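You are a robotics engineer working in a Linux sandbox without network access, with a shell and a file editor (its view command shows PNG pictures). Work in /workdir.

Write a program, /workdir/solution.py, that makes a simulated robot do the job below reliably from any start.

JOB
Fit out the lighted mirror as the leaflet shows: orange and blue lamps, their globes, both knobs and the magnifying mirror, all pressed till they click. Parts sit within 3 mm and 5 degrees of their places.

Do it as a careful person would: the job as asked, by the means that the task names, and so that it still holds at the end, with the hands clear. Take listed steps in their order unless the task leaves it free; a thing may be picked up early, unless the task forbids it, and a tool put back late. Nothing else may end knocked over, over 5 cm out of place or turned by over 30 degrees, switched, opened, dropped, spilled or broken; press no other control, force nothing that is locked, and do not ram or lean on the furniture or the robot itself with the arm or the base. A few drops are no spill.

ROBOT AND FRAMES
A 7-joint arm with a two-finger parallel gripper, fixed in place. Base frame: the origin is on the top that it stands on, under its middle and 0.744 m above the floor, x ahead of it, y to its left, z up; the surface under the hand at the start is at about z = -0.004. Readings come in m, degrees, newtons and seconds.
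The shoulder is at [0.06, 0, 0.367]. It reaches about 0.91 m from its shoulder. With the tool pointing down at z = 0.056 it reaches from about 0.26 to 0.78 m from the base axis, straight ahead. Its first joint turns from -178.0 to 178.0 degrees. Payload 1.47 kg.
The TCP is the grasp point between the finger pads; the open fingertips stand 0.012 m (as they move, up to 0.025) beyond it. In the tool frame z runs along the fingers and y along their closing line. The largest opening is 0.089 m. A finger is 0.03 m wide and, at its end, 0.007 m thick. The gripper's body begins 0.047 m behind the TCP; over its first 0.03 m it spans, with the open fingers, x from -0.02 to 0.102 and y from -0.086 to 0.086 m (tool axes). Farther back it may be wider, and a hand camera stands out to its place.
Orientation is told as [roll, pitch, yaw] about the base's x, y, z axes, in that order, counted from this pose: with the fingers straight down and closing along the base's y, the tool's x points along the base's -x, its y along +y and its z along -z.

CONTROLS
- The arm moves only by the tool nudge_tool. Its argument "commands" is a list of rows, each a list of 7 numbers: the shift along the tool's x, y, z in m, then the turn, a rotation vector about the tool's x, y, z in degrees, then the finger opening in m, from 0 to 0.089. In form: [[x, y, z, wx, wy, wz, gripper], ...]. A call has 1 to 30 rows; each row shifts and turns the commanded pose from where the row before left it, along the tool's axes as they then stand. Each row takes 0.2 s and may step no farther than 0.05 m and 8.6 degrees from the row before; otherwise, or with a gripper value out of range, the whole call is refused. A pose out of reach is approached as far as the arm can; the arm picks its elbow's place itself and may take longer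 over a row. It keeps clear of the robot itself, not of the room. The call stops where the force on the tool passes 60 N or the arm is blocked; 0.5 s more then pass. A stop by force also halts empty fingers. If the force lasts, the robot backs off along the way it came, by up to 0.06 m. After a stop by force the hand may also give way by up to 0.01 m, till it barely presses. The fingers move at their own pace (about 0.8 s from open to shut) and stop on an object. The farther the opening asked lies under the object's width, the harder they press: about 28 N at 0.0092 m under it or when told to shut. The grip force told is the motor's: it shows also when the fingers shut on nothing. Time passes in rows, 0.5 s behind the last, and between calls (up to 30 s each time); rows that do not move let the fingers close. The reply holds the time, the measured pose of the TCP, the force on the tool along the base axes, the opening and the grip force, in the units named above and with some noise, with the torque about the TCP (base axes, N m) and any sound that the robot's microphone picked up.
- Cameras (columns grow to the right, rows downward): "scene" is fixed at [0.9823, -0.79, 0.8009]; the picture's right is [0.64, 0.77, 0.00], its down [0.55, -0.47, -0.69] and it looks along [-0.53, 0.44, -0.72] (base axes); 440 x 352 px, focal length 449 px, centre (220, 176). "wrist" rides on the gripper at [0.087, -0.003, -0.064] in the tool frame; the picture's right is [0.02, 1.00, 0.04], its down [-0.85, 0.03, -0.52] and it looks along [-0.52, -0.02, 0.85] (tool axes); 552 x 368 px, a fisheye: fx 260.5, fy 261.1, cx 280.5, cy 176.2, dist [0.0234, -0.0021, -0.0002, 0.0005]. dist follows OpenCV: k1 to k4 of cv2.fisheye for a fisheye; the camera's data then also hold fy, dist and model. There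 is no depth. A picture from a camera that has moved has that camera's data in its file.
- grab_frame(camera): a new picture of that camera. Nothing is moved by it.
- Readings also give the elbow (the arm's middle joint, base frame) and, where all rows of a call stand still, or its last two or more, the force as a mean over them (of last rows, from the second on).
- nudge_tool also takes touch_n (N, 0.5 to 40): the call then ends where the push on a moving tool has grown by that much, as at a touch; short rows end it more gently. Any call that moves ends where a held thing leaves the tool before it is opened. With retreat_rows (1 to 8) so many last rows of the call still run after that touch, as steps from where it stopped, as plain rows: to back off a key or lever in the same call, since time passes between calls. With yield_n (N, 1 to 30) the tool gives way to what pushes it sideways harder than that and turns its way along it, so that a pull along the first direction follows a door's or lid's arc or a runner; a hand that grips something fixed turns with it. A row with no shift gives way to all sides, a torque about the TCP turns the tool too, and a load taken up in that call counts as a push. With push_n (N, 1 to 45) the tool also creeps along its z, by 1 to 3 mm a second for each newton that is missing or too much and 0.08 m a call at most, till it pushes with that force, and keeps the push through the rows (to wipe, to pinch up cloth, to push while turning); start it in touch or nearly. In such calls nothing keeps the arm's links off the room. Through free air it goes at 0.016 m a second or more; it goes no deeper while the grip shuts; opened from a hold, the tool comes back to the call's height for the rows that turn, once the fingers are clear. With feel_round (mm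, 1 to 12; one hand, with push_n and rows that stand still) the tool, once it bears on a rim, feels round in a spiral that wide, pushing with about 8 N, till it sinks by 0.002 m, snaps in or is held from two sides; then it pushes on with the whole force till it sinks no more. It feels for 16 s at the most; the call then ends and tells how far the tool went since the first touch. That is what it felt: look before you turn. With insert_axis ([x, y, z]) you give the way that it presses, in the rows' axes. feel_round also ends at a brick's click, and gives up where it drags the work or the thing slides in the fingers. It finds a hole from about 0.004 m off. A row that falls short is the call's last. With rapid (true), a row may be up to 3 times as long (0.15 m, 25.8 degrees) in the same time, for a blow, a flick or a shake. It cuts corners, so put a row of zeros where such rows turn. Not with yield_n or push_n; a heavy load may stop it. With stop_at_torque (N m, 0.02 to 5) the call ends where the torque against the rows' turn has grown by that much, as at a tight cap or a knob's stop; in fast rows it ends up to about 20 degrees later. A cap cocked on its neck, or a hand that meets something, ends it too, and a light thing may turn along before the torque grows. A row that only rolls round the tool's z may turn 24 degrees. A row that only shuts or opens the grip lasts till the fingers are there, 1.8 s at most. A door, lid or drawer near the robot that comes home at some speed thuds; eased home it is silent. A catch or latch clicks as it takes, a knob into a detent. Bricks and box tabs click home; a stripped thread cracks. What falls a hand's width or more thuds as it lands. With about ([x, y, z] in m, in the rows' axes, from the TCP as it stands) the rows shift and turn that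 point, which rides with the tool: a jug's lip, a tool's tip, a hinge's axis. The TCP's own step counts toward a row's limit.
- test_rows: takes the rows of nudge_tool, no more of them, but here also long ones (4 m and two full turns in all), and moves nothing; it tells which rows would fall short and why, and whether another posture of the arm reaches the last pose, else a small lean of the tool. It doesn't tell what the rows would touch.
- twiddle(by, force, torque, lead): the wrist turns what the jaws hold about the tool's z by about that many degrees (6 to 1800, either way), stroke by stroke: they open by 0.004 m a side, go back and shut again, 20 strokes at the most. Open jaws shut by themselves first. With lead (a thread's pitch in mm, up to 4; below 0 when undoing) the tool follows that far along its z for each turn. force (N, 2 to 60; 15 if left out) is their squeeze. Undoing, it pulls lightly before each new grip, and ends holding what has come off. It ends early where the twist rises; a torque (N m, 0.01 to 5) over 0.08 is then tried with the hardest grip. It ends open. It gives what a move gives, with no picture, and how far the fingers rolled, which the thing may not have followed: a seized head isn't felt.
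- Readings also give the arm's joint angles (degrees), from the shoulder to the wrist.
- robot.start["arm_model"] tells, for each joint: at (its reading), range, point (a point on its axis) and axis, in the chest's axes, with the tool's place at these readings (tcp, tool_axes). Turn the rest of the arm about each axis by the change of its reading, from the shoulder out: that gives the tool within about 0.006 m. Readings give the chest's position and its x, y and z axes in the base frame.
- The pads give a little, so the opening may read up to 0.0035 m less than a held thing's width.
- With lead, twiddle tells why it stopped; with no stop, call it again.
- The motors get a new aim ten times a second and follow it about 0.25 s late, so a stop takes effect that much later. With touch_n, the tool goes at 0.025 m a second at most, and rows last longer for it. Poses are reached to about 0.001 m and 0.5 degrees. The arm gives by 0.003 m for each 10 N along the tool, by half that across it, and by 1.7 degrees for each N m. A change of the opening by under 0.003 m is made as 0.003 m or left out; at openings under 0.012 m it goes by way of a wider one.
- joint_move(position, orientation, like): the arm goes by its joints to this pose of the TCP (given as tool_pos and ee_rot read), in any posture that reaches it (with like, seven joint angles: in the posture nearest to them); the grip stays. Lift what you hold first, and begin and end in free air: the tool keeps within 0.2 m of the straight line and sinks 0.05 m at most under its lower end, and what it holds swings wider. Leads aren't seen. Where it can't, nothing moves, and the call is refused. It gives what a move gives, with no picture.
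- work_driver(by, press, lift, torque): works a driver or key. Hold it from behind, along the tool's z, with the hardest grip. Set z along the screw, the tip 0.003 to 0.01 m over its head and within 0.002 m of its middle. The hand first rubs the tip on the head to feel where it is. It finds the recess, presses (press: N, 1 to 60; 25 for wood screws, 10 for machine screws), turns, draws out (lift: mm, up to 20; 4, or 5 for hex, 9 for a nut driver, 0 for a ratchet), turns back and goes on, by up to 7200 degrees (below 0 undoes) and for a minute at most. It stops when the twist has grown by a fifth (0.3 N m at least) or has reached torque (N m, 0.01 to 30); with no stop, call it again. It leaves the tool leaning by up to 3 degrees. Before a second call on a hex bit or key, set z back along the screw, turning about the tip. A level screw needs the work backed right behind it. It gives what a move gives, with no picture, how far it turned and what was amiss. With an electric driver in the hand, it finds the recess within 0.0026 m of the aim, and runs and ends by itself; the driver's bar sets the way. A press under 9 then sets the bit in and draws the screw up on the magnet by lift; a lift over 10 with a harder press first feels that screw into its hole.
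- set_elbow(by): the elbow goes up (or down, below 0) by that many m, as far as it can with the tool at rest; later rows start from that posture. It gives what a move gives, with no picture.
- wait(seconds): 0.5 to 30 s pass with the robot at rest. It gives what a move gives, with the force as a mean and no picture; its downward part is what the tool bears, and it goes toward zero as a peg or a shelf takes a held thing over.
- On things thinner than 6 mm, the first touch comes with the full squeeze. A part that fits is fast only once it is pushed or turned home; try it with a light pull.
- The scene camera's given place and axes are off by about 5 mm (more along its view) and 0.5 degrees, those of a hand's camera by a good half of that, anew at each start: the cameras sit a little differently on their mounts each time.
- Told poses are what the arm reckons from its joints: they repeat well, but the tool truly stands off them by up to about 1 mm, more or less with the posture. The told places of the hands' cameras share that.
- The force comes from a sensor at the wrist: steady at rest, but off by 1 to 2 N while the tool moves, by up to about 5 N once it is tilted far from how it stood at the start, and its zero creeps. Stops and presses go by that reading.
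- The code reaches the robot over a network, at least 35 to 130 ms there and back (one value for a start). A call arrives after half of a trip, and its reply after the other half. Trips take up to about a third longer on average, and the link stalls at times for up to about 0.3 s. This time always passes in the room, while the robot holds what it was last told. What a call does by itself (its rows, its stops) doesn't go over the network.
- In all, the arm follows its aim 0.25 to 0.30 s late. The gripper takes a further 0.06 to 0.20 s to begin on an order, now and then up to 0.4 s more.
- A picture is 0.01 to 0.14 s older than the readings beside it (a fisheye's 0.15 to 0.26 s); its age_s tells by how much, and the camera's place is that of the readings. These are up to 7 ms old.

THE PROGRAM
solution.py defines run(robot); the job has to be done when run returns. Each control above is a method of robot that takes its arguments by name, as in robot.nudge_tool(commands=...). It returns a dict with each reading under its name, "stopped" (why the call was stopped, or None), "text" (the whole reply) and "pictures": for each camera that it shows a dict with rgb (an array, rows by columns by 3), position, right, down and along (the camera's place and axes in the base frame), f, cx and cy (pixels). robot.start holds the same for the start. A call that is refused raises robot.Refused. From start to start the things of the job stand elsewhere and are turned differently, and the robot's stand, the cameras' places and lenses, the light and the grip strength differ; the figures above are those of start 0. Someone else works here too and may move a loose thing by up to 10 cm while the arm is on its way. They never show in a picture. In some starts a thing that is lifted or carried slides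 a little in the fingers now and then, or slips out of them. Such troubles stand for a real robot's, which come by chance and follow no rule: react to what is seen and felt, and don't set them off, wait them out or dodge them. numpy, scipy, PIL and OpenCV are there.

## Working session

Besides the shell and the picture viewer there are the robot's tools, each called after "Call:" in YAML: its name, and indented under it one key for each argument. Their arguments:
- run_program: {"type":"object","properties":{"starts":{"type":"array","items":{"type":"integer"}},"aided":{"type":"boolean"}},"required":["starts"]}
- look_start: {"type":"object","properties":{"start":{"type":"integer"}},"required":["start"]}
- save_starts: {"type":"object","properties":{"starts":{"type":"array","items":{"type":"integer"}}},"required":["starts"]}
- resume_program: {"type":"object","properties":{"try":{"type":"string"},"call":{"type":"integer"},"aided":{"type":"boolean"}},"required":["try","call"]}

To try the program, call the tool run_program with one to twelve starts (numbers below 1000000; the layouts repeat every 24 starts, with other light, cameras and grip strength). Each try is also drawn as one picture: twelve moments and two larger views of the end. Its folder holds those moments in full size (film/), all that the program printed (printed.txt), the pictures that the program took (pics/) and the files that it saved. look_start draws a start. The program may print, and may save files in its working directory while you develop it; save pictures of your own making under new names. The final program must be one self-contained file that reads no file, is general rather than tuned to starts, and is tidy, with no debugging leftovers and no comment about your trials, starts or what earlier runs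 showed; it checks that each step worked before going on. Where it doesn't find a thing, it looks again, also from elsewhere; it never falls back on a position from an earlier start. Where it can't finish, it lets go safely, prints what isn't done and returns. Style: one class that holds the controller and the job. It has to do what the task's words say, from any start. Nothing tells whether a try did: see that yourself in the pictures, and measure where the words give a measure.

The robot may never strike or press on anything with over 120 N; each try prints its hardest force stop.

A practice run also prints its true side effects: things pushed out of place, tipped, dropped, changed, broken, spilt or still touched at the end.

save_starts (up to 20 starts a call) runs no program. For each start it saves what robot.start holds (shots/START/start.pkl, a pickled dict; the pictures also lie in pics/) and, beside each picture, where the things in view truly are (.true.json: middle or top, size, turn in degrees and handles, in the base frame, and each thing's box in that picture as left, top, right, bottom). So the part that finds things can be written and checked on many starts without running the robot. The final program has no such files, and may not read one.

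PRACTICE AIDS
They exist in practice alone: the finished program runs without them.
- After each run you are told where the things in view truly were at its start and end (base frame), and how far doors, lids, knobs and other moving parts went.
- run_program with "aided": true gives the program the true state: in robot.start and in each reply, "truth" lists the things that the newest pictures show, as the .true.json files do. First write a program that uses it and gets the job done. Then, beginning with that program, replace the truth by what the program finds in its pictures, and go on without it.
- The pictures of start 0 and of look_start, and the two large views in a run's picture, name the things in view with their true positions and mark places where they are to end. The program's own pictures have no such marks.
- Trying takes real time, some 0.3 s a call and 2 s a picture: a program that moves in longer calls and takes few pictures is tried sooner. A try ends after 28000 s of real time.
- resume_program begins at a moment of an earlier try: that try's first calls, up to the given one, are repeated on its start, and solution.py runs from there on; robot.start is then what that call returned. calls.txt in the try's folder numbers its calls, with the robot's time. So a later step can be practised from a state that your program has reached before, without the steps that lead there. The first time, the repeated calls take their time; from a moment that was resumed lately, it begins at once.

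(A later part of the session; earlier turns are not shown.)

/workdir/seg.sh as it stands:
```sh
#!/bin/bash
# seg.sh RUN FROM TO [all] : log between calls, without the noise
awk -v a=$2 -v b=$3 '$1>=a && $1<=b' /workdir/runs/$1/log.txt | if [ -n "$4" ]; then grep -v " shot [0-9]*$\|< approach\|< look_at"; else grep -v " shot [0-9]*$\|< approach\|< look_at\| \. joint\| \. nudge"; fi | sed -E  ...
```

```bash
cd /workdir && ./seg.sh 035_start36 236 330 all | head -150
```

```text
236 fit fit_part [ 0.1 -0.1 0.1] 0.0deg s0.82
236 fit fit_part [ 0. -0. 0.] 0.0deg s0.88
236 > take [ 473.6 -154.9 35.2] arr orange lamp@[ 0.6 0. 29.2] ax[ 91 0 -42] s0.00 l0.00
237 . nudge [ 473.3 -154.4 41.7] F [0.2 0.2 0.6] g26.4 
238 . nudge [ 473.7 -155.7 35.3] F [0.2 0.2 0.6] g26.4 
239 . nudge [ 473.6 -155.6 35.2] F [0.1 0.2 0.6] g13.5 
240 . nudge [ 473.6 -155.3 46.9] F [0.3 0.1 0.4] g13.5 
241 . nudge [ 473. -155.5 84.8] F [0.1 0.1 0.7] g13.5 
241 < take True
241 < pick True
241 > fasten [[orange lamp, [-106, 91.5], 0]]
241 > find_catch [[orange lamp, [-106, 91.5], 0]]
241 > set_in [orange lamp, [-106, 91.5], 0]
241 > hover_over [orange lamp, [-106, 91.5], 0]
241 > approach [pose[ 302.3 -517.3 58.2] yaw15 pitch65 roll0 gap22 cost3.4 room2.8..6]
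242 . joint [ 472.9 -155.2 124.3] F [0.3 0. 0.4] g13.5 [-78 26 60 149 47 -12 71] 
243 . joint [ 415.4 -275.5 124.5] F [0.1 0. 0.8] g13.2 [-91 28 43 131 18 33 77] 
244 . joint [ 359.3 -396.4 124.3] F [0.1 0. 0.2] g13.2 [-64 37 16 98 -15 66 103] 
245 . joint [ 302.5 -516.9 124.9] F [-0.1 0.1 0.7] g13.2 [-43 63 -2 67 -50 92 139] 
246 . joint [ 302. -517.7 109.2] F [0.2 0.1 1.1] g13.2 [-41 65 -5 66 -47 91 138] 
248 fit fit_frame [ 0.6 -0.3 0. ] 0.1deg s0.91
248 < hover_over pose[ 302.3 -517.3 58.2] yaw15 pitch65 roll0 gap22 cost3.4 room2.8
249 . nudge [ 302.8 -517. 71.1] F [ 0.1 -0.2 0.8] g13.2 
250 . nudge [ 302.1 -517.7 65.6] F [ 0.6 -1.4 3.4] g13.2 
251 . nudge [ 303. -517. 60.3] F [0.2 0.3 1. ] g0.0 STOP stopped in row 5: the held thing left the tool; the commanded pose is now the measured one
251 ! set_in the part has left the fingers
251 ! find_catch the part has left the fingers
251 ! fasten the part has left the fingers
251 > recover [orange lamp, [-106, 91.5], 0]
252 . nudge [ 302.5 -516.5 127.4] F [ 0.2 -0.1 0.5] g0.0 
252 > look_at [ 302.5 -516.5 27.1] 0.27 [[0, 0.11], [-0.05, -0.055]]
253 . nudge [ 302.7 -516.6 127.4] F [0.1 0.1 0.5] g88.8 
253 > approach [pose[ 315.8 -568.8 213.9] yaw29 pitch5 roll0 gap89 cost5.4 room20.0..154]
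254 . joint [ 315.8 -568.9 214. ] F [0.3 0. 0.9] g88.8 [-64 35 0 85 -5 58 88] 
257 . nudge [ 261.2 -473.1 213.1] F [ 0. -0.1 0.7] g88.8 
260 . nudge [ 331.7 -496.1 214.6] F [ 0.2 -0.3 0.4] g88.8 
262 > scan [shot256, shot259, shot262] [ 302.5 -516.5 127.4] 0.2
262 globe@[ 413.9 -638.5 23.2] ax[ 0 0 100] s0.94 l0.00
262 globe@[ 347.5 -647.9 23.2] ax[ 0 0 100] s0.88 l0.00
262 globe@[ 269.3 -587.9 23.2] ax[ 0 0 100] s0.87 l0.00
262 orange lamp@[ 248.8 -524.2 44.8] ax[ 0 0 100] s0.85 l0.00
262 globe@[ 223.8 -399.1 23.2] ax[ 0 0 100] s0.83 l0.00
262 black knob@[ 377.1 -558.6 35.2] ax[ 0 0 -100] s0.88 l0.00
262 black knob@[ 266.1 -459.5 35.2] ax[ 0 0 -100] s0.85 l0.00
262 black knob@[ 315.4 -542.8 35.2] ax[ 0 0 -100] s0.81 l0.00
262 orange lamp@[ 294.2 -320.4 34.4] ax[ 76 -65 0] s0.63 l0.00
262 > check_frame
262 > look_at [ 389.6 -436.7 27.1] 0.28 []
262 > approach [pose[ 386.5 -435.9 223.5] yaw59 pitch5 roll0 gap89 cost5.1 room20.0..171]
263 . joint [ 386.2 -435.7 223.1] F [ 0.3 -0.3 0.4] g88.8 [-51 19 0 110 -6 48 72] 
265 fit fit_frame [-21.1 -8.8 0. ] 4.2deg s0.92
265 > pick [orange lamp, [-106, 91.5], 0]
265 > locate orange lamp
265 > look_at [ 248.8 -524.2 44.8] 0.175 [[0, 0.11], [-0.05, -0.055]]
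265 > approach [pose[ 250.1 -576.2 143.8] yaw0 pitch-2 roll0 gap89 cost5.3 room20.0..119]
266 . joint [ 250.8 -575. 144.3] F [0.1 0.4 0.7] g88.8 [-73 38 0 94 1 46 106] 
269 . nudge [ 248.3 -467. 142.9] F [ 0.2 -0.2 0.3] g88.8 
272 . nudge [ 300.1 -521.7 143.9] F [ 0.1 -0.3 0.6] g88.8 
274 > scan [shot268, shot271, shot274] [ 248.8 -524.2 44.8] 0.11
274 globe@[ 269.4 -587.7 23.2] ax[ 0 0 100] s0.87 l0.00
274 globe@[ 227.3 -398.5 20.5] ax[51 86 -2] s0.69 l0.00
274 > look_at [ 248.8 -524.2 44.8] 0.175 [[0, 0.11], [-0.05, -0.055]]
274 > approach [pose[ 300.2 -554.5 134.2] yaw30 pitch14 roll0 gap89 cost5.2 room20.0..107]
275 . joint [ 300.6 -555.6 134. ] F [ 0.4 -0.2 0.8] g88.8 [-59 39 -3 94 -17 47 100] 
278 . nudge [ 244.7 -458.6 134.4] F [ 0. -0.4 0.4] g88.8 
281 . nudge [ 315.9 -482. 133.7] F [ 0.1 -0.2 0.4] g88.8 
283 > scan [shot277, shot280, shot283] [ 248.8 -524.2 44.8] 0.11
283 globe@[ 269.4 -587.7 23.2] ax[ 0 0 100] s0.90 l0.00
283 > look_at [ 248.8 -524.2 44.8] 0.175 [[0, 0.11], [-0.05, -0.055]]
283 > approach [pose[ 268.5 -472.2 145.3] yaw-180 pitch-13 roll0 gap89 cost5.4 room20.0..119]
284 . joint [ 304.6 -479.6 137.6] F [ 0.1 -0.2 0.5] g88.8 [-55 29 -2 109 -18 44 67] 
285 . joint [ 292.4 -477.4 139.9] F [ 0.5 -0.3 0.6] g88.8 [-56 29 -3 109 -17 46 28] 
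286 . joint [ 280.9 -474.9 142.3] F [ 0.1 -0.3 0.4] g88.8 [-58 28 -2 110 -16 47 -11] 
287 . joint [ 268.7 -472.8 144.9] F [ 0.3 -0.3 0.4] g88.8 [-60 28 -1 110 -15 49 -50] 
290 . nudge [ 268.3 -582.3 145.6] F [ 0.2 -0.2 0.2] g88.8 
293 . nudge [ 218.4 -526.4 145.8] F [0.2 0. 0.7] g88.8 
295 > scan [shot289, shot292, shot295] [ 248.8 -524.2 44.8] 0.11
295 globe@[ 269.5 -587.2 23.2] ax[ 0 0 100] s0.76 l0.00
295 > look_at [ 248.8 -524.2 27.1] 0.27 [[0, 0.11], [-0.05, -0.055]]
295 > approach [pose[ 287.5 -486.4 213.9] yaw-210 pitch5 roll0 gap89 cost5.2 room20.0..144]
296 . joint [ 288. -487.1 214.2] F [ 0.1 -0.5 1.2] g88.8 [-65 17 0 114 4 43 -38] 
299 . nudge [ 232.5 -580.3 214.5] F [ 0.3 -0.1 0.5] g88.8 
302 . nudge [ 216.6 -510. 213.9] F [ 0.1 -0.1 0.7] g88.8 
304 > scan [shot298, shot301, shot304] [ 248.8 -524.2 44.8] 0.2
304 globe@[ 269.2 -587.8 23.2] ax[ 0 0 100] s0.87 l0.00
304 globe@[ 224.7 -399.8 23.2] ax[ 0 0 100] s0.78 l0.00
304 globe@[ 183.2 -656.7 15. ] ax[ 0 0 100] s0.77 l0.00
304 > look_at [ 294.2 -320.4 34.4] 0.175 [[0, 0.11], [-0.05, -0.055]]
304 > approach [pose[ 292.9 -268.4 133.3] yaw-180 pitch-2 roll0 gap89 cost5.2 room20.0..167]
305 . joint [ 293.3 -268.3 133. ] F [-0.1 -0.2 0.2] g88.8 [-54 2 5 151 -3 27 -45] 
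306 . joint [ 293.4 -268.5 133. ] F [ 0.3 -0.2 0.3] g88.8 [-54 3 5 151 -3 27 -45] 
309 . nudge [ 292.6 -378. 134.3] F [0.1 0. 0.4] g88.8 
312 . nudge [ 242.7 -324. 132.8] F [ 0.1 -0.1 0.4] g88.8 
314 > scan [shot308, shot311, shot314] [ 294.2 -320.4 34.4] 0.11
314 magnifier@[ 297.4 -240.9 12.5] ax[ 0 0 100] s0.97 l0.00
314 globe@[ 224.7 -399. 23.2] ax[ 0 0 100] s0.76 l0.00
314 > look_at [ 294.2 -320.4 34.4] 0.175 [[0, 0.11], [-0.05, -0.055]]
314 > approach [pose[ 294.7 -260.6 123.8] yaw-210 pitch14 roll0 gap89 cost5.3 room20.0..171]
315 . joint [ 269.2 -292.5 128.7] F [ 0.3 -0.4 0.5] g88.8 [-59 2 4 156 23 15 -62] 
316 . joint [ 294.8 -261.4 124.2] F [ 0.1 -0.2 0.6] g88.8 [-53 2 12 161 47 2 -58] 
317 . joint [ 294.8 -261.4 124.1] F [ 0.1 -0.3 0.7] g88.8 [-53 2 12 161 47 3 -58] 
320 . nudge [ 240.3 -354.4 123.2] F [ 0.2 -0.1 0.4] g88.8 
323 . nudge [ 223.8 -282.9 124.3] F [ 0.3 -0.3 0.5] g88.8 
325 > scan [shot319, shot322, shot325] [ 294.2 -320.4 34.4] 0.11
325 magnifier@[ 297.6 -240.8 12.5] ax[ 0 0 100] s0.88 l0.00
325 globe@[ 224.4 -398.8 23.2] ax[ 0 0 100] s0.74 l0.00
325 > look_at [ 294.2 -320.4 34.4] 0.175 [[0, 0.11], [-0.05, -0.055]]
325 > approach [pose[ 259. -277.3 134.9] yaw-120 pitch-13 roll0 gap89 cost5.3 room20.0..164]
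326 . joint [ 242. -279.9 129.7] F [ 0.1 -0.4 0.7] g88.8 [-62 -2 6 161 13 14 -85] 
327 . joint [ 259.9 -277.2 135. ] F [-0.1 0.3 0.6] g88.8 [-61 -1 9 157 -35 22 -79] 
328 . joint [ 259.9 -276.3 135. ] F [-0.1 -0.1 0.5] g88.8 [-61 -1 9 157 -35 22 -78] 
```

```bash
cd /workdir && cat src/e_arm.py
```

```text
def arm_model(start):
    """The arm's joints in the base frame, with limits that keep off the stops and off a straight elbow."""
    model, axes, origin = start["arm_model"], np.array(start["chest axes"]), np.array(start["chest position"])
    low, high = np.transpose(model["range"]) + [[6], [-6]]
    low[3] = 35
    return Record(at=np.array(model["at"]), points=model["point"] @ axes + origin, axes=unit(model["axis"] @ axes),
                  tcp=model["tcp"] @ axes + origin, rot=(model["tool_axes"] @ axes).T, low=low, high=high)


def forward(arm, joints):
    """TCP, tool axes, and the joints' points and axes, for rows of joint angles."""
    rot, shift, points, axes = np.tile(np.eye(3), (len(joints), 1, 1)), 0, [], []
    for point, axis, angles in zip(arm.points, arm.axes, (joints - arm.at).T):
        points.append(rot @ point + shift)
        axes.append(rot @ axis)
        rot = rot @ turn(axis, angles[:, None])
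        shift = points[-1] - rot @ point
    return rot @ arm.tcp + shift, rot @ arm.rot, np.stack(points, 1), np.stack(axes, 1)


def inverse(arm, pos, rot, joints):
    """Joint angles near the given ones for a batch of poses, and whether each pose is reached."""
    for _ in range(30):
        tcp, tool_rot, points, axes = forward(arm, joints)
        error = np.c_[pos - tcp, 0.3 * Rotation.from_matrix(rot @ tool_rot.transpose(0, 2, 1)).as_rotvec()]
        motion = np.concatenate([np.cross(axes, tcp[:, None] - points), 0.3 * axes], 2)
        ease = np.where((joints > arm.low) & (joints < arm.high), [1, 1, 0.2, 1, 1, 1, 1], 0.01)[..., None]
        normal = motion.transpose(0, 2, 1) @ (ease * motion) + 2e-4 * np.eye(6)
        step = np.degrees(ease * motion @ np.linalg.solve(normal, error[..., None]))[..., 0]
        joints = (joints + step / np.maximum(1, abs(step).max(1, keepdims=True) / 20)).clip(arm.low, arm.high)
    return joints, norm(error) < MM


def postures(arm, pos, rot):
    """Elbow-up joint angles for a batch of poses, and whether each pose is reached."""
    seeds = np.tile([0.0, 10, 0, 120, 0, 50, 0], (len(pos), 1))
    seeds[:, 0] = heading((pos - arm.points[0]).T)
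    seeds[:, 6] = (seeds[:, 0] - heading(rot[:, :, 1].T) + 90) % 360 - 180
    joints, reached = inverse(arm, pos, rot, seeds)
    seeds[:, 6] = -170 * np.sign(seeds[:, 6])
    others, also = inverse(arm, pos, rot, seeds)
    return np.where(reached[:, None], joints, others), reached | also


@lru_cache(maxsize=None)
def cylinder(length, radius):
    rings = [(s, radius) for s in np.linspace(-length / 2, length / 2, int(length / 6) + 2)]
    return np.array([(r * np.cos(angle), r * np.sin(angle), s)
                     for s, r in rings + [(-length / 2, radius / 2), (length / 2, radius / 2)]
                     for angle in np.linspace(0, 2 * np.pi, int(r) + 5, endpoint=False)])


def surface(part, scale):
    """Points on the cylinder round a part."""
    return part.middle + cylinder(*SIZES[part.kind]) @ axes_along(part.axis).T * scale * MM


def hand_distance(pose, obstacles):
    """The least distance of the hand from obstacles, which are rows of point and radius."""
    middles, halves = hand_boxes(pose.gap)
    local = (obstacles[:, :3] - pose.pos) @ pose.rot
    near = (abs(local - [0.03, 0, -0.075]) < [0.125, 0.12, 0.135]).all(1)
    apart = np.maximum.reduce([abs(local[near, i, None] - middles[:, i]) - halves[:, i] for i in range(3)])
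    apart[:, 4:] -= 2 * MM
    return (apart - obstacles[near, 3:]).min(initial=0.02)


def grasps(part, scale, ground):
    """Poses of the hand that pinch a part, each with a cost and with how the part then sits in the hand."""
    length, radius = np.multiply(SIZES[part.kind], scale * MM)
    spots, depths = GRIPS[part.kind.split()[-1]]
    lines = [turn(part.axis, angle) @ axes_along(part.axis)[:, 1] for angle in np.arange(14) * 180 / 14]
    holds = [(line, 2 * radius, spot * scale * MM - length / 2, 4 * abs(line[2]) + 0.3 * rank)
             for line, (rank, spot) in product(lines, enumerate(spots[:1] if abs(part.axis[2]) > 0.9 else spots))
             if abs(line[2]) < 0.45]
    if abs(part.axis[2]) < 0.6:
        holds.append((part.axis, length, 0, 1.5))
        holds += [(turn(UP, skew) @ unit(level(part.axis)), 1.03 * length, -3 * MM, 7)
                  for skew in (-60, -30, 30, 60) if part.kind == "globe"]
    for (line, width, along, cost), side, pitch, depth, margin in product(
            holds, (1, -1), (0, 15, -15, -25, 30, 42, 50, 55), depths, (6, 3)):
        down = unit(line[2] * line - UP)
        rot = np.c_[np.cross(side * line, down), side * line, down] @ turn(EY, pitch)
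        point, gap = part.middle + along * part.axis, width + 2 * margin * MM
        room = (point[2] - ground - 0.6 * MM - (gap / 2 + 7 * MM) * abs(line[2])) / -down[2]
        reach, slope = min(depth * MM, room), abs(np.sin(np.radians(pitch))) + 1e-9
        if reach > 2 * MM:
            edge = min(30 * MM, reach / slope) / 2
            pinch = np.array([np.sign(pitch) * (edge - 15 * MM), 0,
                              fingertip(width) - (reach - slope * edge) / np.cos(np.radians(pitch))])
            held = Record(kind=part.kind, middle=pinch - along * part.axis @ rot, axis=part.axis @ rot, width=width)
            yield Record(pos=point - rot @ pinch, rot=rot, gap=gap, held=held,
                         cost=cost + (pitch / 50) ** 2 + 2 * (1 - reach / MM / depths[0]) + (margin < 6))


def placings(held, middle, axis):
    """Poses of the hand that bring a held part to a place."""
    for angle in range(0, 360, 15):
        rot = turn(axis, angle) @ axes_along(axis) @ axes_along(held.axis).T
        if rot[2, 2] < -0.35:
            yield Record(pos=middle - rot @ held.middle, rot=rot, gap=held.width + 8 * MM, cost=5 * abs(rot[2, 1]))


def in_room(held, pos, rot):
    """Where a held part is when the hand has this pose."""
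    return Record(kind=held.kind, middle=pos + rot @ held.middle, axis=rot @ held.axis, score=1)
```

```bash
cd /workdir && for r in 29 46 47 40 37 24 42; do echo == $r; cat runs/035_start$r/printed.txt; grep -n " ! " runs/035_start$r/log.txt | sed -E 's/ +/ /g' | cut -c1-120; done; cat resume.py; cat mk.sh
```

```text
== 29
Trouble with the orange lamp: the part doesn't come loose.
All parts are fitted.
calls 1462 secs 3270
771: 510 1251 ! pick the part doesn't come loose
== 46
Trouble with the orange lamp: the part isn't where it was.
Trouble with the globe: there is no room for the fingers.
Trouble with the magnifier: the part isn't where it was.
All parts are fitted.
calls 1524 secs 3241
622: 434 954 ! pick the part isn't where it was
2089:1284 2754 ! pick there is no room for the fingers
2386:1460 3111 ! pick the part isn't where it was
== 47
Trouble with the globe: the part doesn't go into its seat.
All parts are fitted.
calls 1471 secs 3233
1227: 801 1783 ! set_in the part doesn't go into its seat
1228: 801 1783 ! find_catch the part doesn't go into its seat
1229: 801 1783 ! fasten the part doesn't go into its seat
== 40
All parts are fitted.
calls 1265 secs 2815
== 37
Trouble with the globe: the part isn't where it was.
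All parts are fitted.
calls 1323 secs 2912
1133: 690 1514 ! pick the part isn't where it was
== 24
All parts are fitted.
calls 1298 secs 2937
== 42
Trouble with the blue lamp: the part isn't where it was.
All parts are fitted.
calls 1252 secs 2753
766: 479 1069 ! pick the part isn't where it was
"""resume.py RUN CALL [extra.py] : dev build that starts from the logged state at the first pick/insert event >= CALL"""
import sys,pickle,base64,zlib,subprocess
SH,EV=pickle.load(open(f'runs/{sys.argv[1]}/log.pkl','rb'))
e=next(e for e in EV if e[1]>=int(sys.argv[2]) and e[0] in('fit_next','pick','fasten')); print('event',e[0],'call',e[1])
code="_ST=%r\ndef _sv(self):\n    import base64,zlib; vars(self).update(_pk.loads(zlib.decompress(base64.b64decode(_ST)))); self.note(self.robot.start); _N[0]=%d; STEPS[:]=[s for s in STEPS if s not in self.done]\nFitter.survey=_sv\n"%(base64.b64encode(zlib.compress(pickle.dumps(e[2]))),e[1])
subprocess.run(['./mk.sh']); open('solution.py','a').write(code+(open(sys.argv[3]).read() if len(sys.argv)>3 else ''))
#!/bin/bash
# mk.sh [extra python appended]  -> dev build with logging
cd /workdir; cat src/*.py hook.py > solution.py; echo "$1" >> solution.py; python3 -m py_compile solution.py
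```

```bash
cd /workdir && cat src/c_frame.py src/d_parts.py
```

```text
def edges_of(kind):
    return lambda eye: outline(SHAPES[kind], eye, BALL_AT if kind == "globe" else None)


def box_edges(box, paler):
    """Edges round a level rectangle that is paler (or darker) than its surroundings."""
    left, right, low, high = box
    rows = []
    for x, y in np.linspace((left, low), (right, high), 28)[2:-2]:
        rows += [(px, py, 0, nx, ny, 0, paler, paler, paler) for px, py, nx, ny in
                 ((x, low, 0, -1), (x, high, 0, 1), (left, y, -1, 0), (right, y, 1, 0))]
    return np.array(rows)


def frame_edges(eye, done):
    """Visible edges of the mirror frame with the parts of the done steps on it."""
    rows = [*box_edges(BORDER, 0.3), *box_edges(GLASS, -0.3)]
    for seat in WARM + COOL + [DIMMER, TONE, SWIVEL]:
        tubes = SHAPES["socket" if seat in WARM + COOL else "pin"] + [
            (tube[0] + foot, tube[1] + foot, *tube[2:]) for kind, at, foot in done if at == seat
            for tube in SHAPES[kind]]
        rows += list(outline(tubes, eye - [*seat, 0]) + np.pad(seat, (0, 7)))
    return np.array(rows)


def match_frame(shot, height):
    """Rough position, axes and score of the frame: its white border is matched against a view from above."""
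    step, reach = 4, 38
    grid = plane(np.array([*shot.pos[:2], height]), 0.6, step * MM)
    rgb, free = sample(shot, grid)
    pale = rgb.min(2)
    pale = np.where(free > 0, pale, np.median(pale[free > 0]))
    best = (-1,)
    for yaw in range(0, 360, 3):
        xy = (plane(0, reach * step, step) @ turn(UP, yaw))[..., :2]
        border, glass = within(xy, BORDER), within(xy, GLASS)
        sockets = norm(xy[:, :, None] - (WARM + COOL)).min(-1) < 14
        template = cv2.GaussianBlur((1.0 * border - 0.8 * glass - 1.5 * sockets).astype("f4"), (0, 0), 1)
        _, score, _, (col, row) = cv2.minMaxLoc(cv2.matchTemplate(pale, template, cv2.TM_CCOEFF_NORMED))
        best = max(best, (score, yaw, row + reach, col + reach))
    return grid[best[2:]], turn(UP, best[1]), best[0]


def find_mat(shots, frame):
    """The mat under the frame."""
    edges, best = box_edges(MAT, -0.3), (-1,)
    middles = plane(frame.pos - THICKNESS * frame.scale * MM * UP, 0.077, 0.007).reshape(-1, 3)
    for yaw in range(-25, 26):
        rot = turn(UP, yaw) @ frame.rot
        scores = edge_score(shots, [edges] * len(shots), middles, rot[None], frame.scale, 3, np.tanh)
        best = max(best, (scores.max(), scores.argmax(), yaw))
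    pos, rot, _ = fit(shots, lambda eye: edges, middles[best[1]], turn(UP, best[2]) @ frame.rot, frame.scale,
                      motions([3 * EX, 3 * EY], [UP / 2]))
    return Record(pos=pos, rot=rot)


def calibrate(shots, frame, face_height):
    """Adjust the camera's mount and the frame's place and size together to the sockets seen in many shots."""
    seats = np.c_[WARM + COOL, np.full(8, 7)] * MM
    sightings = []
    for shot, seat in product(shots, seats):
        foot = frame.pos + frame.rot @ level(seat) * frame.scale
        foot, _, score = fit([shot], edges_of("socket"), foot, np.eye(3), frame.scale,
                             motions([3 * EX, 3 * EY]), rounds=12)
        if score > 0.6 and sample(shot, plane(foot, 0.02, 0.01))[1].all():
            sightings.append((shot, seat, project(shot, foot + seat[2] * frame.scale * UP)))

    def misfit(x):
        rot = turn(UP, x[9]) @ frame.rot
        seen = [project(remount(shot, x), x[6:9] + rot @ seat * x[10]) - pixel for shot, seat, pixel in sightings]
        return np.r_[np.ravel(seen), x[:3] / 0.01, x[3:6] / 0.02, (x[8] - face_height) / MM * np.ones(16)]

    x = least_squares(misfit, np.r_[np.zeros(6), frame.pos[:2], face_height, 0, frame.scale],
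                      loss="soft_l1", f_scale=0.5, x_scale="jac").x
    return x[:6], Record(pos=x[6:9], rot=turn(UP, x[9]) @ frame.rot, scale=x[10])


def raised_points(shots, floor):
    """Points on whatever stands above the floor height, from three shots taken side by side."""
    distance = shots[0].pos[2] - floor
    step = distance / 250
    grid = plane(np.array([*shots[0].pos[:2], floor]), 1.1 * distance, step)
    views = []
    for shot in shots:
        rgb, free = sample(shot, grid)
        grey = np.log(rgb.sum(2))
        views.append((cv2.GaussianBlur(grey, (0, 0), 0.8) - cv2.GaussianBlur(grey, (0, 0), 4), free))

    def pool(image):
        return cv2.GaussianBlur(cv2.pyrDown(image), (0, 0), 1.4)

    first, free = views[0]
    heights = distance * (1 - 1 / np.linspace(0.8, 2.6, 130))
    power = pool(first ** 2)
    costs = np.zeros((len(heights), *power.shape), "f4")
    for (cost, height), (shot, view) in product(zip(costs, heights), zip(shots[1:], views[1:])):
        base = shots[0].pos - shot.pos
        shift = base[:2] * height / (shot.pos[2] - floor - height) / step
        moved, seen = (cv2.warpAffine(image, np.c_[np.eye(2), -shift[::-1]], first.shape) for image in view)
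        cost += np.where(seen[::2, ::2], pool((first - moved) ** 2) / (power + pool(moved ** 2) + 1e-5), 0.3)
    first, free, grid, least = first[::2, ::2], free[::2, ::2], grid[::2, ::2], costs.min(0)
    height = heights[(costs == least).argmax(0)]
    sure = (least < 0.2) & (abs(first) > 0.012) & (first ** 2 > power)
    sure &= (free > 0) & (height > distance / 25) & (height < heights[-1])
    for cost, rival in zip(costs, heights):
        sure &= (cost > 2 * least) | (abs(rival - height) < distance / 12)
    points = (grid + (shots[0].pos - grid) * (height / (shots[0].pos[2] - floor))[..., None])[sure]
    return points[cKDTree(points).query_ball_point(points, 8 * step, return_length=True) > 4]


def axes_along(axis):
    """Axes whose z is the given direction."""
    return turn(UP, heading(axis)) @ turn(EY, np.degrees(np.arccos(np.clip(axis[2], -1, 1))))


def mosaic(shots, grid):
    """Colours on a grid of points, each taken mostly from the shots that look straightest down on it."""
    total, weights = 0, 0
    for shot in shots:
        rgb, free = sample(shot, grid)
        weight = (free * unit(shot.pos - grid)[..., 2] ** 10 + 1e-9)[..., None]
        total, weights = total + rgb * weight, weights + weight
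    return (total / weights).astype("f4")


def standing_out(rgb):
    """How small things differ from their surroundings in a mosaic, mostly in hue."""
    around = cv2.medianBlur((rgb * 0.95).astype("u1"), 35) / 0.95 + 0.5
    image = np.log(rgb / around)
    return image - 0.75 * image.mean(2, keepdims=True)


def likeness(image, material, inner, outer, step):
    """How much each place of the image looks like a ring or disc of the material."""
    radius = norm(plane(0, outer + 4, step))
    window = (radius <= outer + 4).astype("f4")
    spot = cv2.GaussianBlur(((radius >= inner) & (radius <= outer)).astype("f4"), (0, 0), 1.2 / step)
    spot = (spot - spot.sum() / window.sum()) * window
    tint = unit(TINTS[material] - 0.75 * np.mean(TINTS[material], keepdims=True))
    variance = (cv2.filter2D(image ** 2, -1, window) - cv2.filter2D(image, -1, window) ** 2 / window.sum()).sum(2)
    return cv2.filter2D(image @ tint, -1, spot) / norm(spot.ravel()) / np.sqrt(variance + 4e-4 * window.sum())


def fit_part(shots, kind, middle, axis, scale, shifts, turns=()):
    """The part that best fits the shots near a first guess, searched by these shifts and turns."""
    half = SIZES[kind][0] / 2 * scale * MM
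    pos, rot, score = fit(shots, edges_of(kind), middle - half * axis, axes_along(axis), scale,
                          motions(shifts, turns), half)
    return Record(kind=kind, middle=pos + half * rot[:, 2], axis=rot[:, 2], score=score)


def best_shots(shots, point, count):
    """The nearest shots that show a point freely."""
    free = [shot for shot in shots if sample(shot, plane(point, 0.015, 0.015))[1].all()]
    return sorted(free, key=lambda shot: norm(shot.pos - point))[:count]


def rest_height(kind, axis, scale):
    """How high a part's middle is over the ground that it touches."""
    half, radius = SIZES[kind][0] / 2, SIZES[kind][1]
    depths = [tube[3] * norm(level(axis)) - (s - half) * axis[2] for tube in SHAPES[kind] for s in tube[:2]]
    return max(depths + [radius - (BALL_AT - half) * axis[2]] * (kind == "globe")) * scale * MM


def part_at(shots, kind, spot, along, scale, ground):
    """The best fit of a part whose spot shows at a point: it rests on the ground, unless it clearly leans."""
    half, jitter = SIZES[kind][0] / 2 * scale * MM, plane(0, 3 * MM, 1.5 * MM).reshape(-1, 3)
    fits = []
    for tilt, handicap in RESTS[kind.split()[-1]].items():
        trials = []
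        for yaw in range(0, 360, 20) if tilt % 180 else [0]:
            rot = turn(UP, yaw) @ turn(EY, tilt)
            middle = level(spot + (half - along * scale * MM) * rot[:, 2])
            middle[2] = ground(middle, 3) + rest_height(kind, rot[:, 2], scale)
            pos = middle - half * rot[:, 2]
            edges = [edges_of(kind)((shot.pos - pos) @ rot / (scale * MM)) for shot in shots[:2]]
            scores = edge_score(shots, edges, pos + jitter, rot[None], scale, 2)
            trials.append((scores.max(), middle + jitter[scores.argmax()], rot[:, 2]))
        best, *others = sorted(trials, key=lambda trial: -trial[0])
        opposed = [trial for trial in others[1:] if unit(level(trial[2])) @ unit(level(best[2])) < -0.7]
        for _, middle, axis in [best] if handicap else [best] + others[:1] + opposed[:1]:
            part = fit_part(shots, kind, middle, axis, scale, [3 * EX, 3 * EY], [12 * UP] if others else [])
            fits.append((part.score - handicap, part))
    merit, rest = max(fits, key=lambda entry: entry[0])
    free = fit_part(shots, kind, rest.middle, rest.axis, scale, np.diag([2, 2, 4]), 15 * axes_along(rest.axis).T[:2])
    differs = norm(free.axis - rest.axis) > 0.17 or norm(free.middle - rest.middle) > 5 * MM
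    possible = free.middle[2] - rest_height(kind, free.axis, scale) > ground(spot, -20) - 3 * MM
    rest.score, free.score = min(merit, rest.score), free.score - LEANING
    return free if differs and possible and free.score > merit else rest


def bore_side(shots, knob, scale):
    """1 if the knob's dark bore is at the foot of its axis, -1 if it is at the other end."""
    vote = 0
    for shot in shots:
        facing = unit(shot.pos - knob.middle) @ knob.axis
        end = plane(np.sign(facing) * SIZES[knob.kind][0] / 2 * UP, 5, 5) * scale * MM
        light = sample(shot, knob.middle + end @ axes_along(knob.axis).T)[0].sum(2)
        vote += facing ** 3 * (0.12 * abs(facing) - abs(light[1, 1] / np.median(light) - 1))
    return 1 if vote > 0 else -1


def core(part, scale):
    """A few points down the middle of a part."""
    length, radius = SIZES[part.kind]
    return part.middle + np.linspace(-1, 1, 5)[:, None] * max(0, length / 2 - 0.6 * radius) * scale * MM * part.axis


def overlap(part, other, scale):
    """Whether two things would take up the same room."""
    apart = norm(core(part, scale)[:, None] - core(other, scale)).min()
    return apart < 0.6 * (SIZES[part.kind][1] + SIZES[other.kind][1]) * MM


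def find_parts(shots, grid, allowed, known, scale, ground, fixtures, lenience):
    """The things that lie where known parts were or on the allowed points of a ground grid, surest first."""
    rgb = np.concatenate([mosaic(shots, strip + 7 * MM * UP) for strip in np.array_split(grid, 12)])
    step = norm(grid[1, 0, :2] - grid[0, 0, :2])
    image, hues = standing_out(rgb), -np.diff(np.log(cv2.GaussianBlur(rgb, (0, 0), 2)))
    fits, parts = [], []
    for kind, material, inner, outer, along, least, good in SPOTS:
        like = likeness(image, material, inner, outer, step / MM / scale)
        hue_fits = (inner > 0) | ((hues > HUES[material][0]) & (hues < HUES[material][1])).all(2)
        peaks = np.argwhere((like == ndimage.maximum_filter(like, 9)) & (like > least) & allowed & hue_fits)
        spots = [part.middle + (along - SIZES[kind][0] / 2) * MM * part.axis for part in known if part.kind == kind]
        duds = 0
        for spot in spots + [grid[peak] for peak in sorted(map(tuple, peaks), key=lambda peak: -like[peak])]:
            explained = any(part.score > 0.75 and norm(level(core(part, scale) - spot)).min()
                            < 0.8 * SIZES[part.kind][1] * MM for part in fits)
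            views = [] if explained or duds > 7 else best_shots(shots, spot, 4)
            if len(views) > 1:
                part = part_at(views, kind, spot, along, scale, ground)
                if "knob" in kind:
                    part.axis = part.axis * bore_side(views, part, scale)
                fixed = kind != "magnifier" and any(overlap(part, fixture, scale) for fixture in fixtures
                                                    if fixture.kind != "holder" or part.score < 0.75)
                expected = any(old.kind == kind and norm(old.middle - part.middle) < 6 * MM for old in known)
                if part.score > good - max(lenience, 0.06 * expected) and not fixed:
                    fits.append(part)
                else:
                    duds += 1
    for part in sorted(fits, key=lambda part: 0.08 * (part.kind == "black knob") - part.score):
        if not any(overlap(part, other, scale) for other in parts):
            parts.append(part)
    return parts
```

```bash
cd /workdir && ./seg.sh 035_start29 497 512 all | grep -v "^[0-9]* [a-z]* *[a-z]*@" | head -40; echo; ./seg.sh 035_start47 735 830 all | grep -v "^[0-9]* [a-z]* *[a-z]*@" | head -130
```

```text
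498 > scan [shot492, shot495, shot498] [ 584.6 -193. 10.3] 0.11
498 < locate [orange lamp@[ 585. -193.1 10.3] ax[94 34 0] s0.87 l0.00, [shot492, shot495, shot498]]
499 . nudge [ 562.3 -238.6 109.6] F [0.4 0.6 0.4] g27.2 
499 > approach [pose[ 599.8 -187.7 32.4] yaw-160 pitch-24 roll0 gap26 cost1.2 room3.7]
500 . joint [ 580.7 -213.8 96.3] F [ 0.4 0.2 -0.1] g27.2 [-19 43 0 92 -8 55 -54] 
501 . joint [ 599.5 -188.3 82.3] F [ 0.3 0.4 -0.1] g27.2 [-12 55 -1 73 -12 72 -27] 
503 fit fit_part [-0.2 -0.2 0.3] 0.0deg s0.82
503 fit fit_part [-0. -0.1 0. ] 0.0deg s0.88
503 > take [ 599.8 -187.8 32.4] arr orange lamp@[-4.9 -0. 26.7] ax[ 91 0 -42] s0.00 l0.00
504 . nudge [ 599.6 -187.9 38.4] F [0.4 0.3 0.3] g27.2 
505 . nudge [ 600.2 -187.4 32.7] F [0.4 0.2 0.3] g27.2 
506 . nudge [ 599.4 -184.7 32.5] F [-2.8 4.3 2.6] g14.8 
507 . nudge [ 596.1 -183.1 34.6] F [ 2.8 3.3 -16.1] g14.8 
508 . nudge [ 596.4 -183.2 32.7] F [-9.4 7.2 5. ] g14.8 
509 . nudge [ 596.4 -183.1 32.7] F [0.4 0.2 0.3] g26.5 
510 . nudge [ 599.7 -187.5 83.2] F [0.5 0.4 0.1] g26.5 
510 < take False
510 ! pick the part doesn't come loose
510 > recover [orange lamp, [106, -43.1], 0]
511 . nudge [ 600.1 -187.1 128.4] F [0.5 0.4 0.1] g26.5 
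511 > look_at [ 600.1 -187.1 2.8] 0.27 [[0, 0.11], [-0.05, -0.055]]
512 . nudge [ 600.2 -187. 128.2] F [0.4 0.3 0.1] g88.7 
512 > approach [pose[ 614.7 -135.1 189.7] yaw-180 pitch5 roll0 gap89 cost5.2 room20.0..168]

735 . nudge [ 373.2 -397.1 70.9] F [ 1.9 0.2 -0.4] g35.6 STOP
736 . nudge [ 373.3 -397.2 70.9] F [1.6 0.6 0.2] g35.6 STOP
737 . nudge [ 372.7 -397. 75.7] F [ 1.9 -0.1 -0.6] g35.6 
738 . nudge [ 372.7 -397.4 78.2] F [ 1.9 -0.4 -0.5] g35.6 
739 . nudge [ 373.1 -397.1 70.9] F [ 3.1 0.9 -0.5] g35.6 
740 . nudge [ 373.2 -397.1 70.8] F [1.9 0.7 0.5] g35.6 STOP
741 . nudge [ 372.6 -397.3 76.2] F [ 1.9 -0.1 -0.6] g35.6 
742 . nudge [ 372.5 -397. 77.7] F [ 1.8 0. -0.6] g35.6 
743 . nudge [ 372.8 -397. 70.7] F [ 2.1 -0.1 0.1] g35.6 STOP
744 . nudge [ 373. -397.1 70.7] F [ 1.8 -0.1 0.4] g35.6 STOP
745 . nudge [ 372.8 -396.7 76.1] F [ 2. -0.3 -0.6] g35.6 
746 . nudge [ 373.8 -396.2 78. ] F [ 1.8 -0.4 -0.4] g35.6 
747 . nudge [ 373.5 -396.3 71.1] F [ 1.8 -0.5 -0.3] g35.6 
748 . nudge [ 373.8 -396.7 70.8] F [ 1.6 -0.3 0. ] g35.6 STOP
749 . nudge [ 373.3 -396.2 76.3] F [ 1.8 0.2 -0.7] g35.6 
750 . nudge [ 374.4 -395.9 78.5] F [ 1.7 -0.1 -0.7] g35.6 
751 . nudge [ 374. -396.3 75.9] F [ 1.5 -0.2 -0.7] g35.6 STOP
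752 . nudge [ 374.1 -395.8 78.6] F [ 1.8 -0.2 -0.2] g35.6 
753 . nudge [ 371.9 -396.8 77.5] F [ 1.9 0.1 -0.1] g35.6 
754 . nudge [ 372.7 -397.3 76. ] F [ 2.2 -0.1 -0.6] g35.6 STOP
755 . nudge [ 372.1 -397.6 78.1] F [ 1.8 0. -0.5] g35.6 
756 . nudge [ 372.2 -397.4 78.1] F [ 1.5 -0.4 -0.4] g35.6 
757 . nudge [ 371.8 -397.3 77. ] F [ 2.3 -0.4 -0.4] g35.6 STOP
758 . nudge [ 371.5 -397.7 79.8] F [ 1.6 -0.4 -0.4] g35.6 
759 . nudge [ 373.2 -395.2 76.9] F [ 1.6 -0.2 -0.5] g35.6 
760 . nudge [ 373.4 -396.3 71.2] F [ 1.7 -0.6 -0.2] g35.6 
761 . nudge [ 373.7 -396.8 70.7] F [1.4 0.1 0.5] g35.6 STOP
762 . nudge [ 373.4 -396.4 76.3] F [ 1.8 -0.3 -0.5] g35.6 
763 . nudge [ 373.7 -396.4 77.4] F [ 1.9 -0.2 -0.4] g35.6 
764 . nudge [ 373. -396.1 71.8] F [ 2.1 -0.6 -0.6] g35.6 STOP
765 . nudge [ 373.6 -396.2 70.6] F [ 1.8 -0.1 0.3] g35.6 STOP
766 . nudge [ 372.9 -395.3 76.5] F [ 1.7 -0.3 -0.6] g35.6 
767 . nudge [ 375.1 -396.7 78.2] F [ 1.8 -0.4 -0.7] g35.6 
768 . nudge [ 374.9 -396.7 76.9] F [ 1.3 -0.2 -0.3] g35.6 STOP
769 . nudge [ 374.9 -396.7 79.3] F [ 1.4 -0.6 -0.8] g35.6 
770 . nudge [ 373.3 -396. 77.6] F [ 1.8 -0.3 -0.7] g35.6 
771 . nudge [ 372.9 -395.7 71.1] F [ 2.3 -1.9 -0.6] g35.6 
772 . nudge [ 373.1 -395.8 70.7] F [ 1.6 -0.9 1. ] g35.6 STOP
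773 . nudge [ 373. -394.8 76.2] F [ 1.9 -0.9 -0.5] g35.6 
774 . nudge [ 374.5 -395.5 78.1] F [ 1.9 -0.3 -0.4] g35.6 
775 . nudge [ 374.2 -395.8 76.5] F [ 1.3 0. -0.3] g35.6 STOP
776 . nudge [ 374.2 -395.7 78.5] F [ 1.3 0.3 -0.6] g35.6 
777 . nudge [ 372.3 -396.7 78. ] F [ 1.6 -0.3 -0.4] g35.6 
778 . nudge [ 372.8 -396.5 71.2] F [ 1.8 -0.4 0. ] g35.6 
779 . nudge [ 373.2 -396.8 70.8] F [1.3 0. 0.2] g35.6 STOP
780 . nudge [ 372.9 -396.8 76. ] F [ 1.8 -0.1 -0.7] g35.6 
781 . nudge [ 372. -396. 78.4] F [ 1.7 -0.2 -0.6] g35.6 
782 . nudge [ 372.8 -396.5 70.9] F [ 3.4 1.5 -0.4] g35.6 
783 . nudge [ 372.9 -396.5 70.9] F [2.1 0.7 0.4] g35.6 STOP
784 . nudge [ 372.2 -396.9 75.8] F [ 3.1 0. -1.1] g35.6 
785 . nudge [ 371.9 -397.2 78.2] F [ 1.4 -0.4 -0.4] g35.6 
786 . nudge [ 372.7 -396.3 70.9] F [ 1.8 -0.4 -0.3] g35.6 
787 . nudge [ 373.1 -396.7 70.7] F [ 1.4 -0.2 0.1] g35.6 STOP
788 . nudge [ 372.9 -395.9 76.2] F [ 1.4 -0.3 -0.5] g35.6 
789 . nudge [ 371.7 -396.5 78. ] F [ 1.3 -0.5 -0.4] g35.6 
790 . nudge [ 372.5 -395.8 71.3] F [ 1.9 -0.3 -0.2] g35.6 
791 . nudge [ 373. -396.7 70.8] F [ 1.1 -0.1 0.6] g35.6 STOP
792 . nudge [ 372.9 -396.1 75.7] F [ 1.5 -0.2 -0.4] g35.6 
793 . nudge [ 371.9 -396.4 78.1] F [ 1.4 -0.5 -0.4] g35.6 
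794 . nudge [ 372.8 -396.3 72. ] F [ 2.2 -0.5 -0.6] g35.6 STOP
795 . nudge [ 371.5 -396.9 76.9] F [ 1.4 -0.5 -0.3] g35.6 
796 . nudge [ 372.3 -397.6 77.9] F [ 1.5 -0.5 -0.4] g35.6 
797 . nudge [ 372.8 -397.6 76. ] F [ 1.8 -0.1 0. ] g35.6 STOP
798 . nudge [ 372.8 -397.5 78. ] F [ 1.6 -0.2 -0.2] g35.6 
799 . nudge [ 371.5 -398.6 78.2] F [ 1.6 -0.1 -0.7] g35.6 
800 . nudge [ 371.3 -398.5 77.2] F [ 1.9 -0.3 0.2] g35.6 STOP
801 . nudge [ 371.2 -398.4 79.2] F [ 1.9 -0.3 -0.4] g35.6 
801 ! set_in the part doesn't go into its seat
801 ! find_catch the part doesn't go into its seat
801 ! fasten the part doesn't go into its seat
801 > recover [globe, [106, 91.5], 2]
802 . nudge [ 371.4 -398. 127.1] F [ 1.6 -0.7 -0.4] g35.6 
802 > lay_down [globe, [106, 91.5], 2]
802 > approach [pose[ 367.5 -553.7 38.3] yaw-180 pitch0 roll0 gap45 cost0.2 room12.1, pose[ 367.5 -553.7 38.3] yaw-180 pitch0 roll0 gap45 cost0.2 room
803 . joint [ 367.3 -554. 108.7] F [ 1.7 -0.4 -0.3] g35.6 [-60 47 0 84 0 47 -60] 
804 . joint [ 367.1 -553.7 88. ] F [ 1.8 -0.5 -0.2] g35.6 [-60 49 0 84 0 46 -61] 
805 . nudge [ 367.8 -553.2 46.9] F [ 2. -0.5 -0.1] g35.6 
806 . nudge [ 368.1 -553.6 42.1] F [ 1.5 -0.6 0.3] g35.6 STOP
807 . nudge [ 368.1 -553.6 42. ] F [ 1.6 -0.4 0.1] g44.8 
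808 . nudge [ 367.5 -553.6 91.8] F [ 1.5 -0.3 -0.8] g44.8 
808 > check_frame
808 > look_at [ 466.4 -360.1 27.3] 0.28 []
809 . nudge [ 367.7 -553.6 92.3] F [ 1.5 -0.2 -0.6] g88.7 
809 > approach [pose[ 467.3 -363.1 223.7] yaw-180 pitch5 roll0 gap89 cost5.2 room20.0..174]
810 . joint [ 466.7 -364.6 223.2] F [ 1.3 -0.2 -0.4] g88.7 [-42 18 0 111 5 45 -46] 
812 fit fit_frame [-0.4 0. 0. ] 0.3deg s0.97
812 > pick [globe, [106, 91.5], 2]
812 > locate globe
812 > look_at [ 368.3 -553.6 27.2] 0.175 [[0, 0.11], [-0.05, -0.055]]
812 > approach [pose[ 367. -501.6 126.1] yaw-180 pitch-2 roll0 gap89 cost5.1 room20.0..159]
813 . joint [ 368.4 -499.8 126.1] F [ 1.6 0.1 -0.3] g88.7 [-57 38 0 97 -1 45 -56] 
814 . joint [ 367.2 -501. 125.8] F [ 1.8 -0.2 -0.4] g88.7 [-57 38 0 97 -1 45 -56] 
817 . nudge [ 367.1 -611.5 126.8] F [ 1.5 -0.4 -0.1] g88.7 
820 . nudge [ 317.5 -556.3 126.9] F [ 1.6 -0.5 0. ] g88.7 
822 > scan [shot816, shot819, shot822] [ 368.3 -553.6 27.2] 0.11
822 < locate [globe@[ 368.2 -554.1 23.4] ax[ 0 0 100] s0.82 l0.00, [shot816, shot819, shot822]]
823 . nudge [ 317.7 -556.3 126.5] F [ 1.5 -0.5 -0.1] g48.8 
823 > approach [pose[ 368.2 -554.1 38.6] yaw-180 pitch0 roll0 gap49 cost0.1 room13.2]
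824 . joint [ 367.9 -554.2 88.7] F [ 1.3 -0.8 -0.5] g48.8 [-60 49 0 84 0 46 -60] 
826 fit fit_part [ 0.1 0. -0.1] 0.0deg s0.70
826 fit fit_part [0. 0. 0.] 0.0deg s0.81
826 > take [ 368.3 -554.1 38.6] arr globe@[ 0. 0. 15.2] ax[ 0 0 -100] s0.00 l0.00
827 . nudge [ 368.1 -554.4 44.8] F [ 1.7 -0.4 -0.2] g48.8 
828 . nudge [ 368.3 -554.4 38. ] F [ 1.8 -0.6 -0.6] g48.8 
829 . nudge [ 368.3 -554.4 38.1] F [ 1.8 -0.8 -0.3] g35.6 
830 . nudge [ 368.1 -554.2 50.2] F [ 1.9 0.1 -0.6] g35.6 
```

```bash
cd /workdir && ./seg.sh 035_start47 700 736 all | grep -v "^[0-9]* [a-z]* *[a-z]*@" | head -60; ./seg.sh 035_start47 830 850 all | head -40
```

```text
700 . nudge [ 509.6 -252.1 65.5] F [ 1.4 -0.2 0.2] g35.6 STOP
700 < set_in -2.937e-05
701 . nudge [ 509.1 -251.9 77.2] F [ 1.9 -0.3 -0.2] g35.6 
702 . nudge [ 509.1 -252. 115.7] F [ 1.7 -0.1 -0.5] g35.6 
702 > set_in [globe, [35.5, 91.5], 2]
702 > hover_over [globe, [35.5, 91.5], 2]
702 > approach [pose[ 373. -325. 66.8] yaw-150 pitch0 roll0 gap45 cost0.1 room11.5..24]
703 . joint [ 374. -324.6 116.9] F [ 1.8 0.2 -0.3] g35.6 [-45 18 0 132 0 28 -76] 
705 fit fit_frame [ 0.1 -0.3 0. ] 0.0deg s0.95
705 < hover_over pose[ 373. -325. 66.8] yaw-150 pitch0 roll0 gap45 cost0.1 room11.5
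706 . nudge [ 371.9 -325.7 78.5] F [ 1.8 -0.1 -0.4] g35.6 
707 . nudge [ 373.2 -325.1 70.2] F [ 1.7 -0.4 -0.1] g35.6 
708 . nudge [ 373.5 -325. 65.5] F [1.7 0.1 0.6] g35.6 STOP
708 < set_in -2.937e-05
709 . nudge [ 373.1 -324.7 77.2] F [ 1.8 -0.3 -0.4] g35.6 
710 . nudge [ 373.4 -324.4 116. ] F [ 1.7 -0.2 -0.4] g35.6 
710 > set_in [globe, [-35.5, 91.5], 2]
710 > hover_over [globe, [-35.5, 91.5], 2]
710 > approach [pose[ 373.7 -397.2 66.8] yaw-165 pitch0 roll0 gap45 cost0.1 room11.5..24]
711 . joint [ 373.4 -397.5 117.4] F [ 1.8 0.2 -0.4] g35.6 [-51 26 0 120 0 34 -66] 
713 fit fit_frame [-0.1 -0.5 0. ] 0.0deg s0.96
713 < hover_over pose[ 373.7 -397.2 66.8] yaw-165 pitch0 roll0 gap45 cost0.1 room11.5
714 . nudge [ 374.1 -397.3 78.3] F [ 1.8 -0.1 -0.1] g35.6 
715 . nudge [ 373.8 -397. 71.5] F [ 1.9 -0.2 -0.2] g35.6 
716 . nudge [ 374. -397.2 71. ] F [1.7 0.2 0.6] g35.6 STOP
717 . nudge [ 373.7 -397.2 76.1] F [ 2. -0.1 -0.5] g35.6 
718 . nudge [ 374. -397. 78.2] F [ 1.8 -0.4 -0.6] g35.6 
719 . nudge [ 373.2 -397.3 71.1] F [ 2.1 0. -0.3] g35.6 
720 . nudge [ 373.4 -397.5 70.8] F [1.8 0. 0.3] g35.6 STOP
721 . nudge [ 373.1 -396.7 76.2] F [ 2. -0.3 -0.4] g35.6 
722 . nudge [ 373.3 -397.4 78.6] F [ 1.8 -0.2 -0.5] g35.6 
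723 . nudge [ 373.2 -396.5 70.9] F [ 1.9 -0.5 0.4] g35.6 STOP
724 . nudge [ 373.1 -396.5 70.9] F [ 2.1 -0.7 0.3] g35.6 STOP
725 . nudge [ 372.7 -396.4 75.8] F [ 1.9 0.4 -0.8] g35.6 
726 . nudge [ 372.6 -397.8 78.5] F [ 1.8 -0.1 -0.6] g35.6 
727 . nudge [ 372.9 -396.8 70.7] F [1.9 0. 1. ] g35.6 STOP
728 . nudge [ 373. -396.6 70.7] F [ 2.2 -0.7 0.3] g35.6 STOP
729 . nudge [ 372.8 -396.6 76.6] F [ 2. -0.3 -0.7] g35.6 
730 . nudge [ 373.9 -396.2 77.4] F [ 2. -0.1 -0.5] g35.6 
731 . nudge [ 373.5 -396.2 71.2] F [ 1.5 0. -0.5] g35.6 
732 . nudge [ 373.7 -396.7 70.7] F [1.5 0.3 0. ] g35.6 STOP
733 . nudge [ 373.6 -396.5 76.2] F [ 1.4 0.2 -0.4] g35.6 
734 . nudge [ 372.9 -396.8 78.1] F [ 1.8 -0.3 -0.7] g35.6 
735 . nudge [ 373.2 -397.1 70.9] F [ 1.9 0.2 -0.4] g35.6 STOP
736 . nudge [ 373.3 -397.2 70.9] F [1.6 0.6 0.2] g35.6 STOP
830 . nudge [ 368.1 -554.2 50.2] F [ 1.9 0.1 -0.6] g35.6 
831 . nudge [ 368.2 -553.9 88.5] F [ 1.6 -0.4 -0.7] g35.6 
831 < take True
831 < pick True
831 > fasten [[globe, [106, 91.5], 2]..8]
831 > find_catch [[globe, [106, 91.5], 2]..8]
831 > set_in [globe, [106, 91.5], 2]
831 > hover_over [globe, [106, 91.5], 2]
831 > approach [pose[ 372.5 -252.9 66.6] yaw-165 pitch0 roll0 gap45 cost0.3 room11.5..24]
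832 . joint [ 368.3 -553.9 127.8] F [ 1.5 0.1 -0.2] g35.6 [-60 45 0 84 0 50 -61] 
833 . joint [ 370.3 -403.8 128.3] F [ 1.7 -0.1 -0.6] g35.6 [-52 25 0 119 0 35 -60] 
834 . joint [ 372.8 -252.7 128.1] F [ 1.6 -0.4 -0.2] g35.6 [-38 10 0 143 0 26 -54] 
835 . joint [ 372.4 -253.5 115.9] F [ 1.6 -0.2 -0.4] g35.6 [-38 12 0 143 0 24 -54] 
837 fit fit_frame [ 0. -0. 0.] 0.0deg s0.95
837 < hover_over pose[ 372.5 -252.9 66.6] yaw-165 pitch0 roll0 gap45 cost0.3 room11.5
838 . nudge [ 372.9 -253.6 77.5] F [ 1.4 -0.2 -0.2] g35.6 
839 . nudge [ 372.5 -252.8 70.8] F [ 1.4 -0.6 -0.4] g35.6 
840 . nudge [ 372.6 -253. 65.3] F [1.2 0. 0.3] g35.6 STOP
840 < set_in -2.923e-05
841 . nudge [ 372.6 -252.7 77.5] F [ 1.5 0. -0.3] g35.6 
842 . nudge [ 372. -252.4 115.6] F [ 1.6 0.2 -0.3] g35.6 
842 > set_in [globe, [106, 24.2], 2]
842 > hover_over [globe, [106, 24.2], 2]
842 > approach [pose[ 440.9 -252.5 66.6] yaw-165 pitch0 roll0 gap45 cost0.1 room11.5..24]
843 . joint [ 441.1 -252.9 116.5] F [ 1.4 -0.2 -0.7] g35.6 [-34 19 0 131 0 28 -48] 
845 fit fit_frame [0.3 0. 0. ] 0.0deg s0.93
845 < hover_over pose[ 440.9 -252.5 66.6] yaw-165 pitch0 roll0 gap45 cost0.1 room11.5
846 . nudge [ 440.7 -252.9 77.3] F [ 1.4 -0.3 -0.4] g35.6 
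847 . nudge [ 440.8 -252.8 71. ] F [ 1.8 -0.3 -0.3] g35.6 
848 . nudge [ 440.9 -253.3 65.6] F [ 1.5 -0.3 0.1] g35.6 STOP
848 < set_in 0.0002708
849 . nudge [ 441. -252.9 77.3] F [ 1.3 -0.2 -0.6] g35.6 
850 . nudge [ 439.9 -252.4 115. ] F [ 1.1 -0.2 -0.6] g35.6 
850 > set_in [globe, [106, -43.1], 2]
850 > hover_over [globe, [106, -43.1], 2]
850 > approach [pose[ 509.3 -252.1 66.6] yaw-165 pitch0 roll0 gap45 cost0.1 room11.5..24]
```

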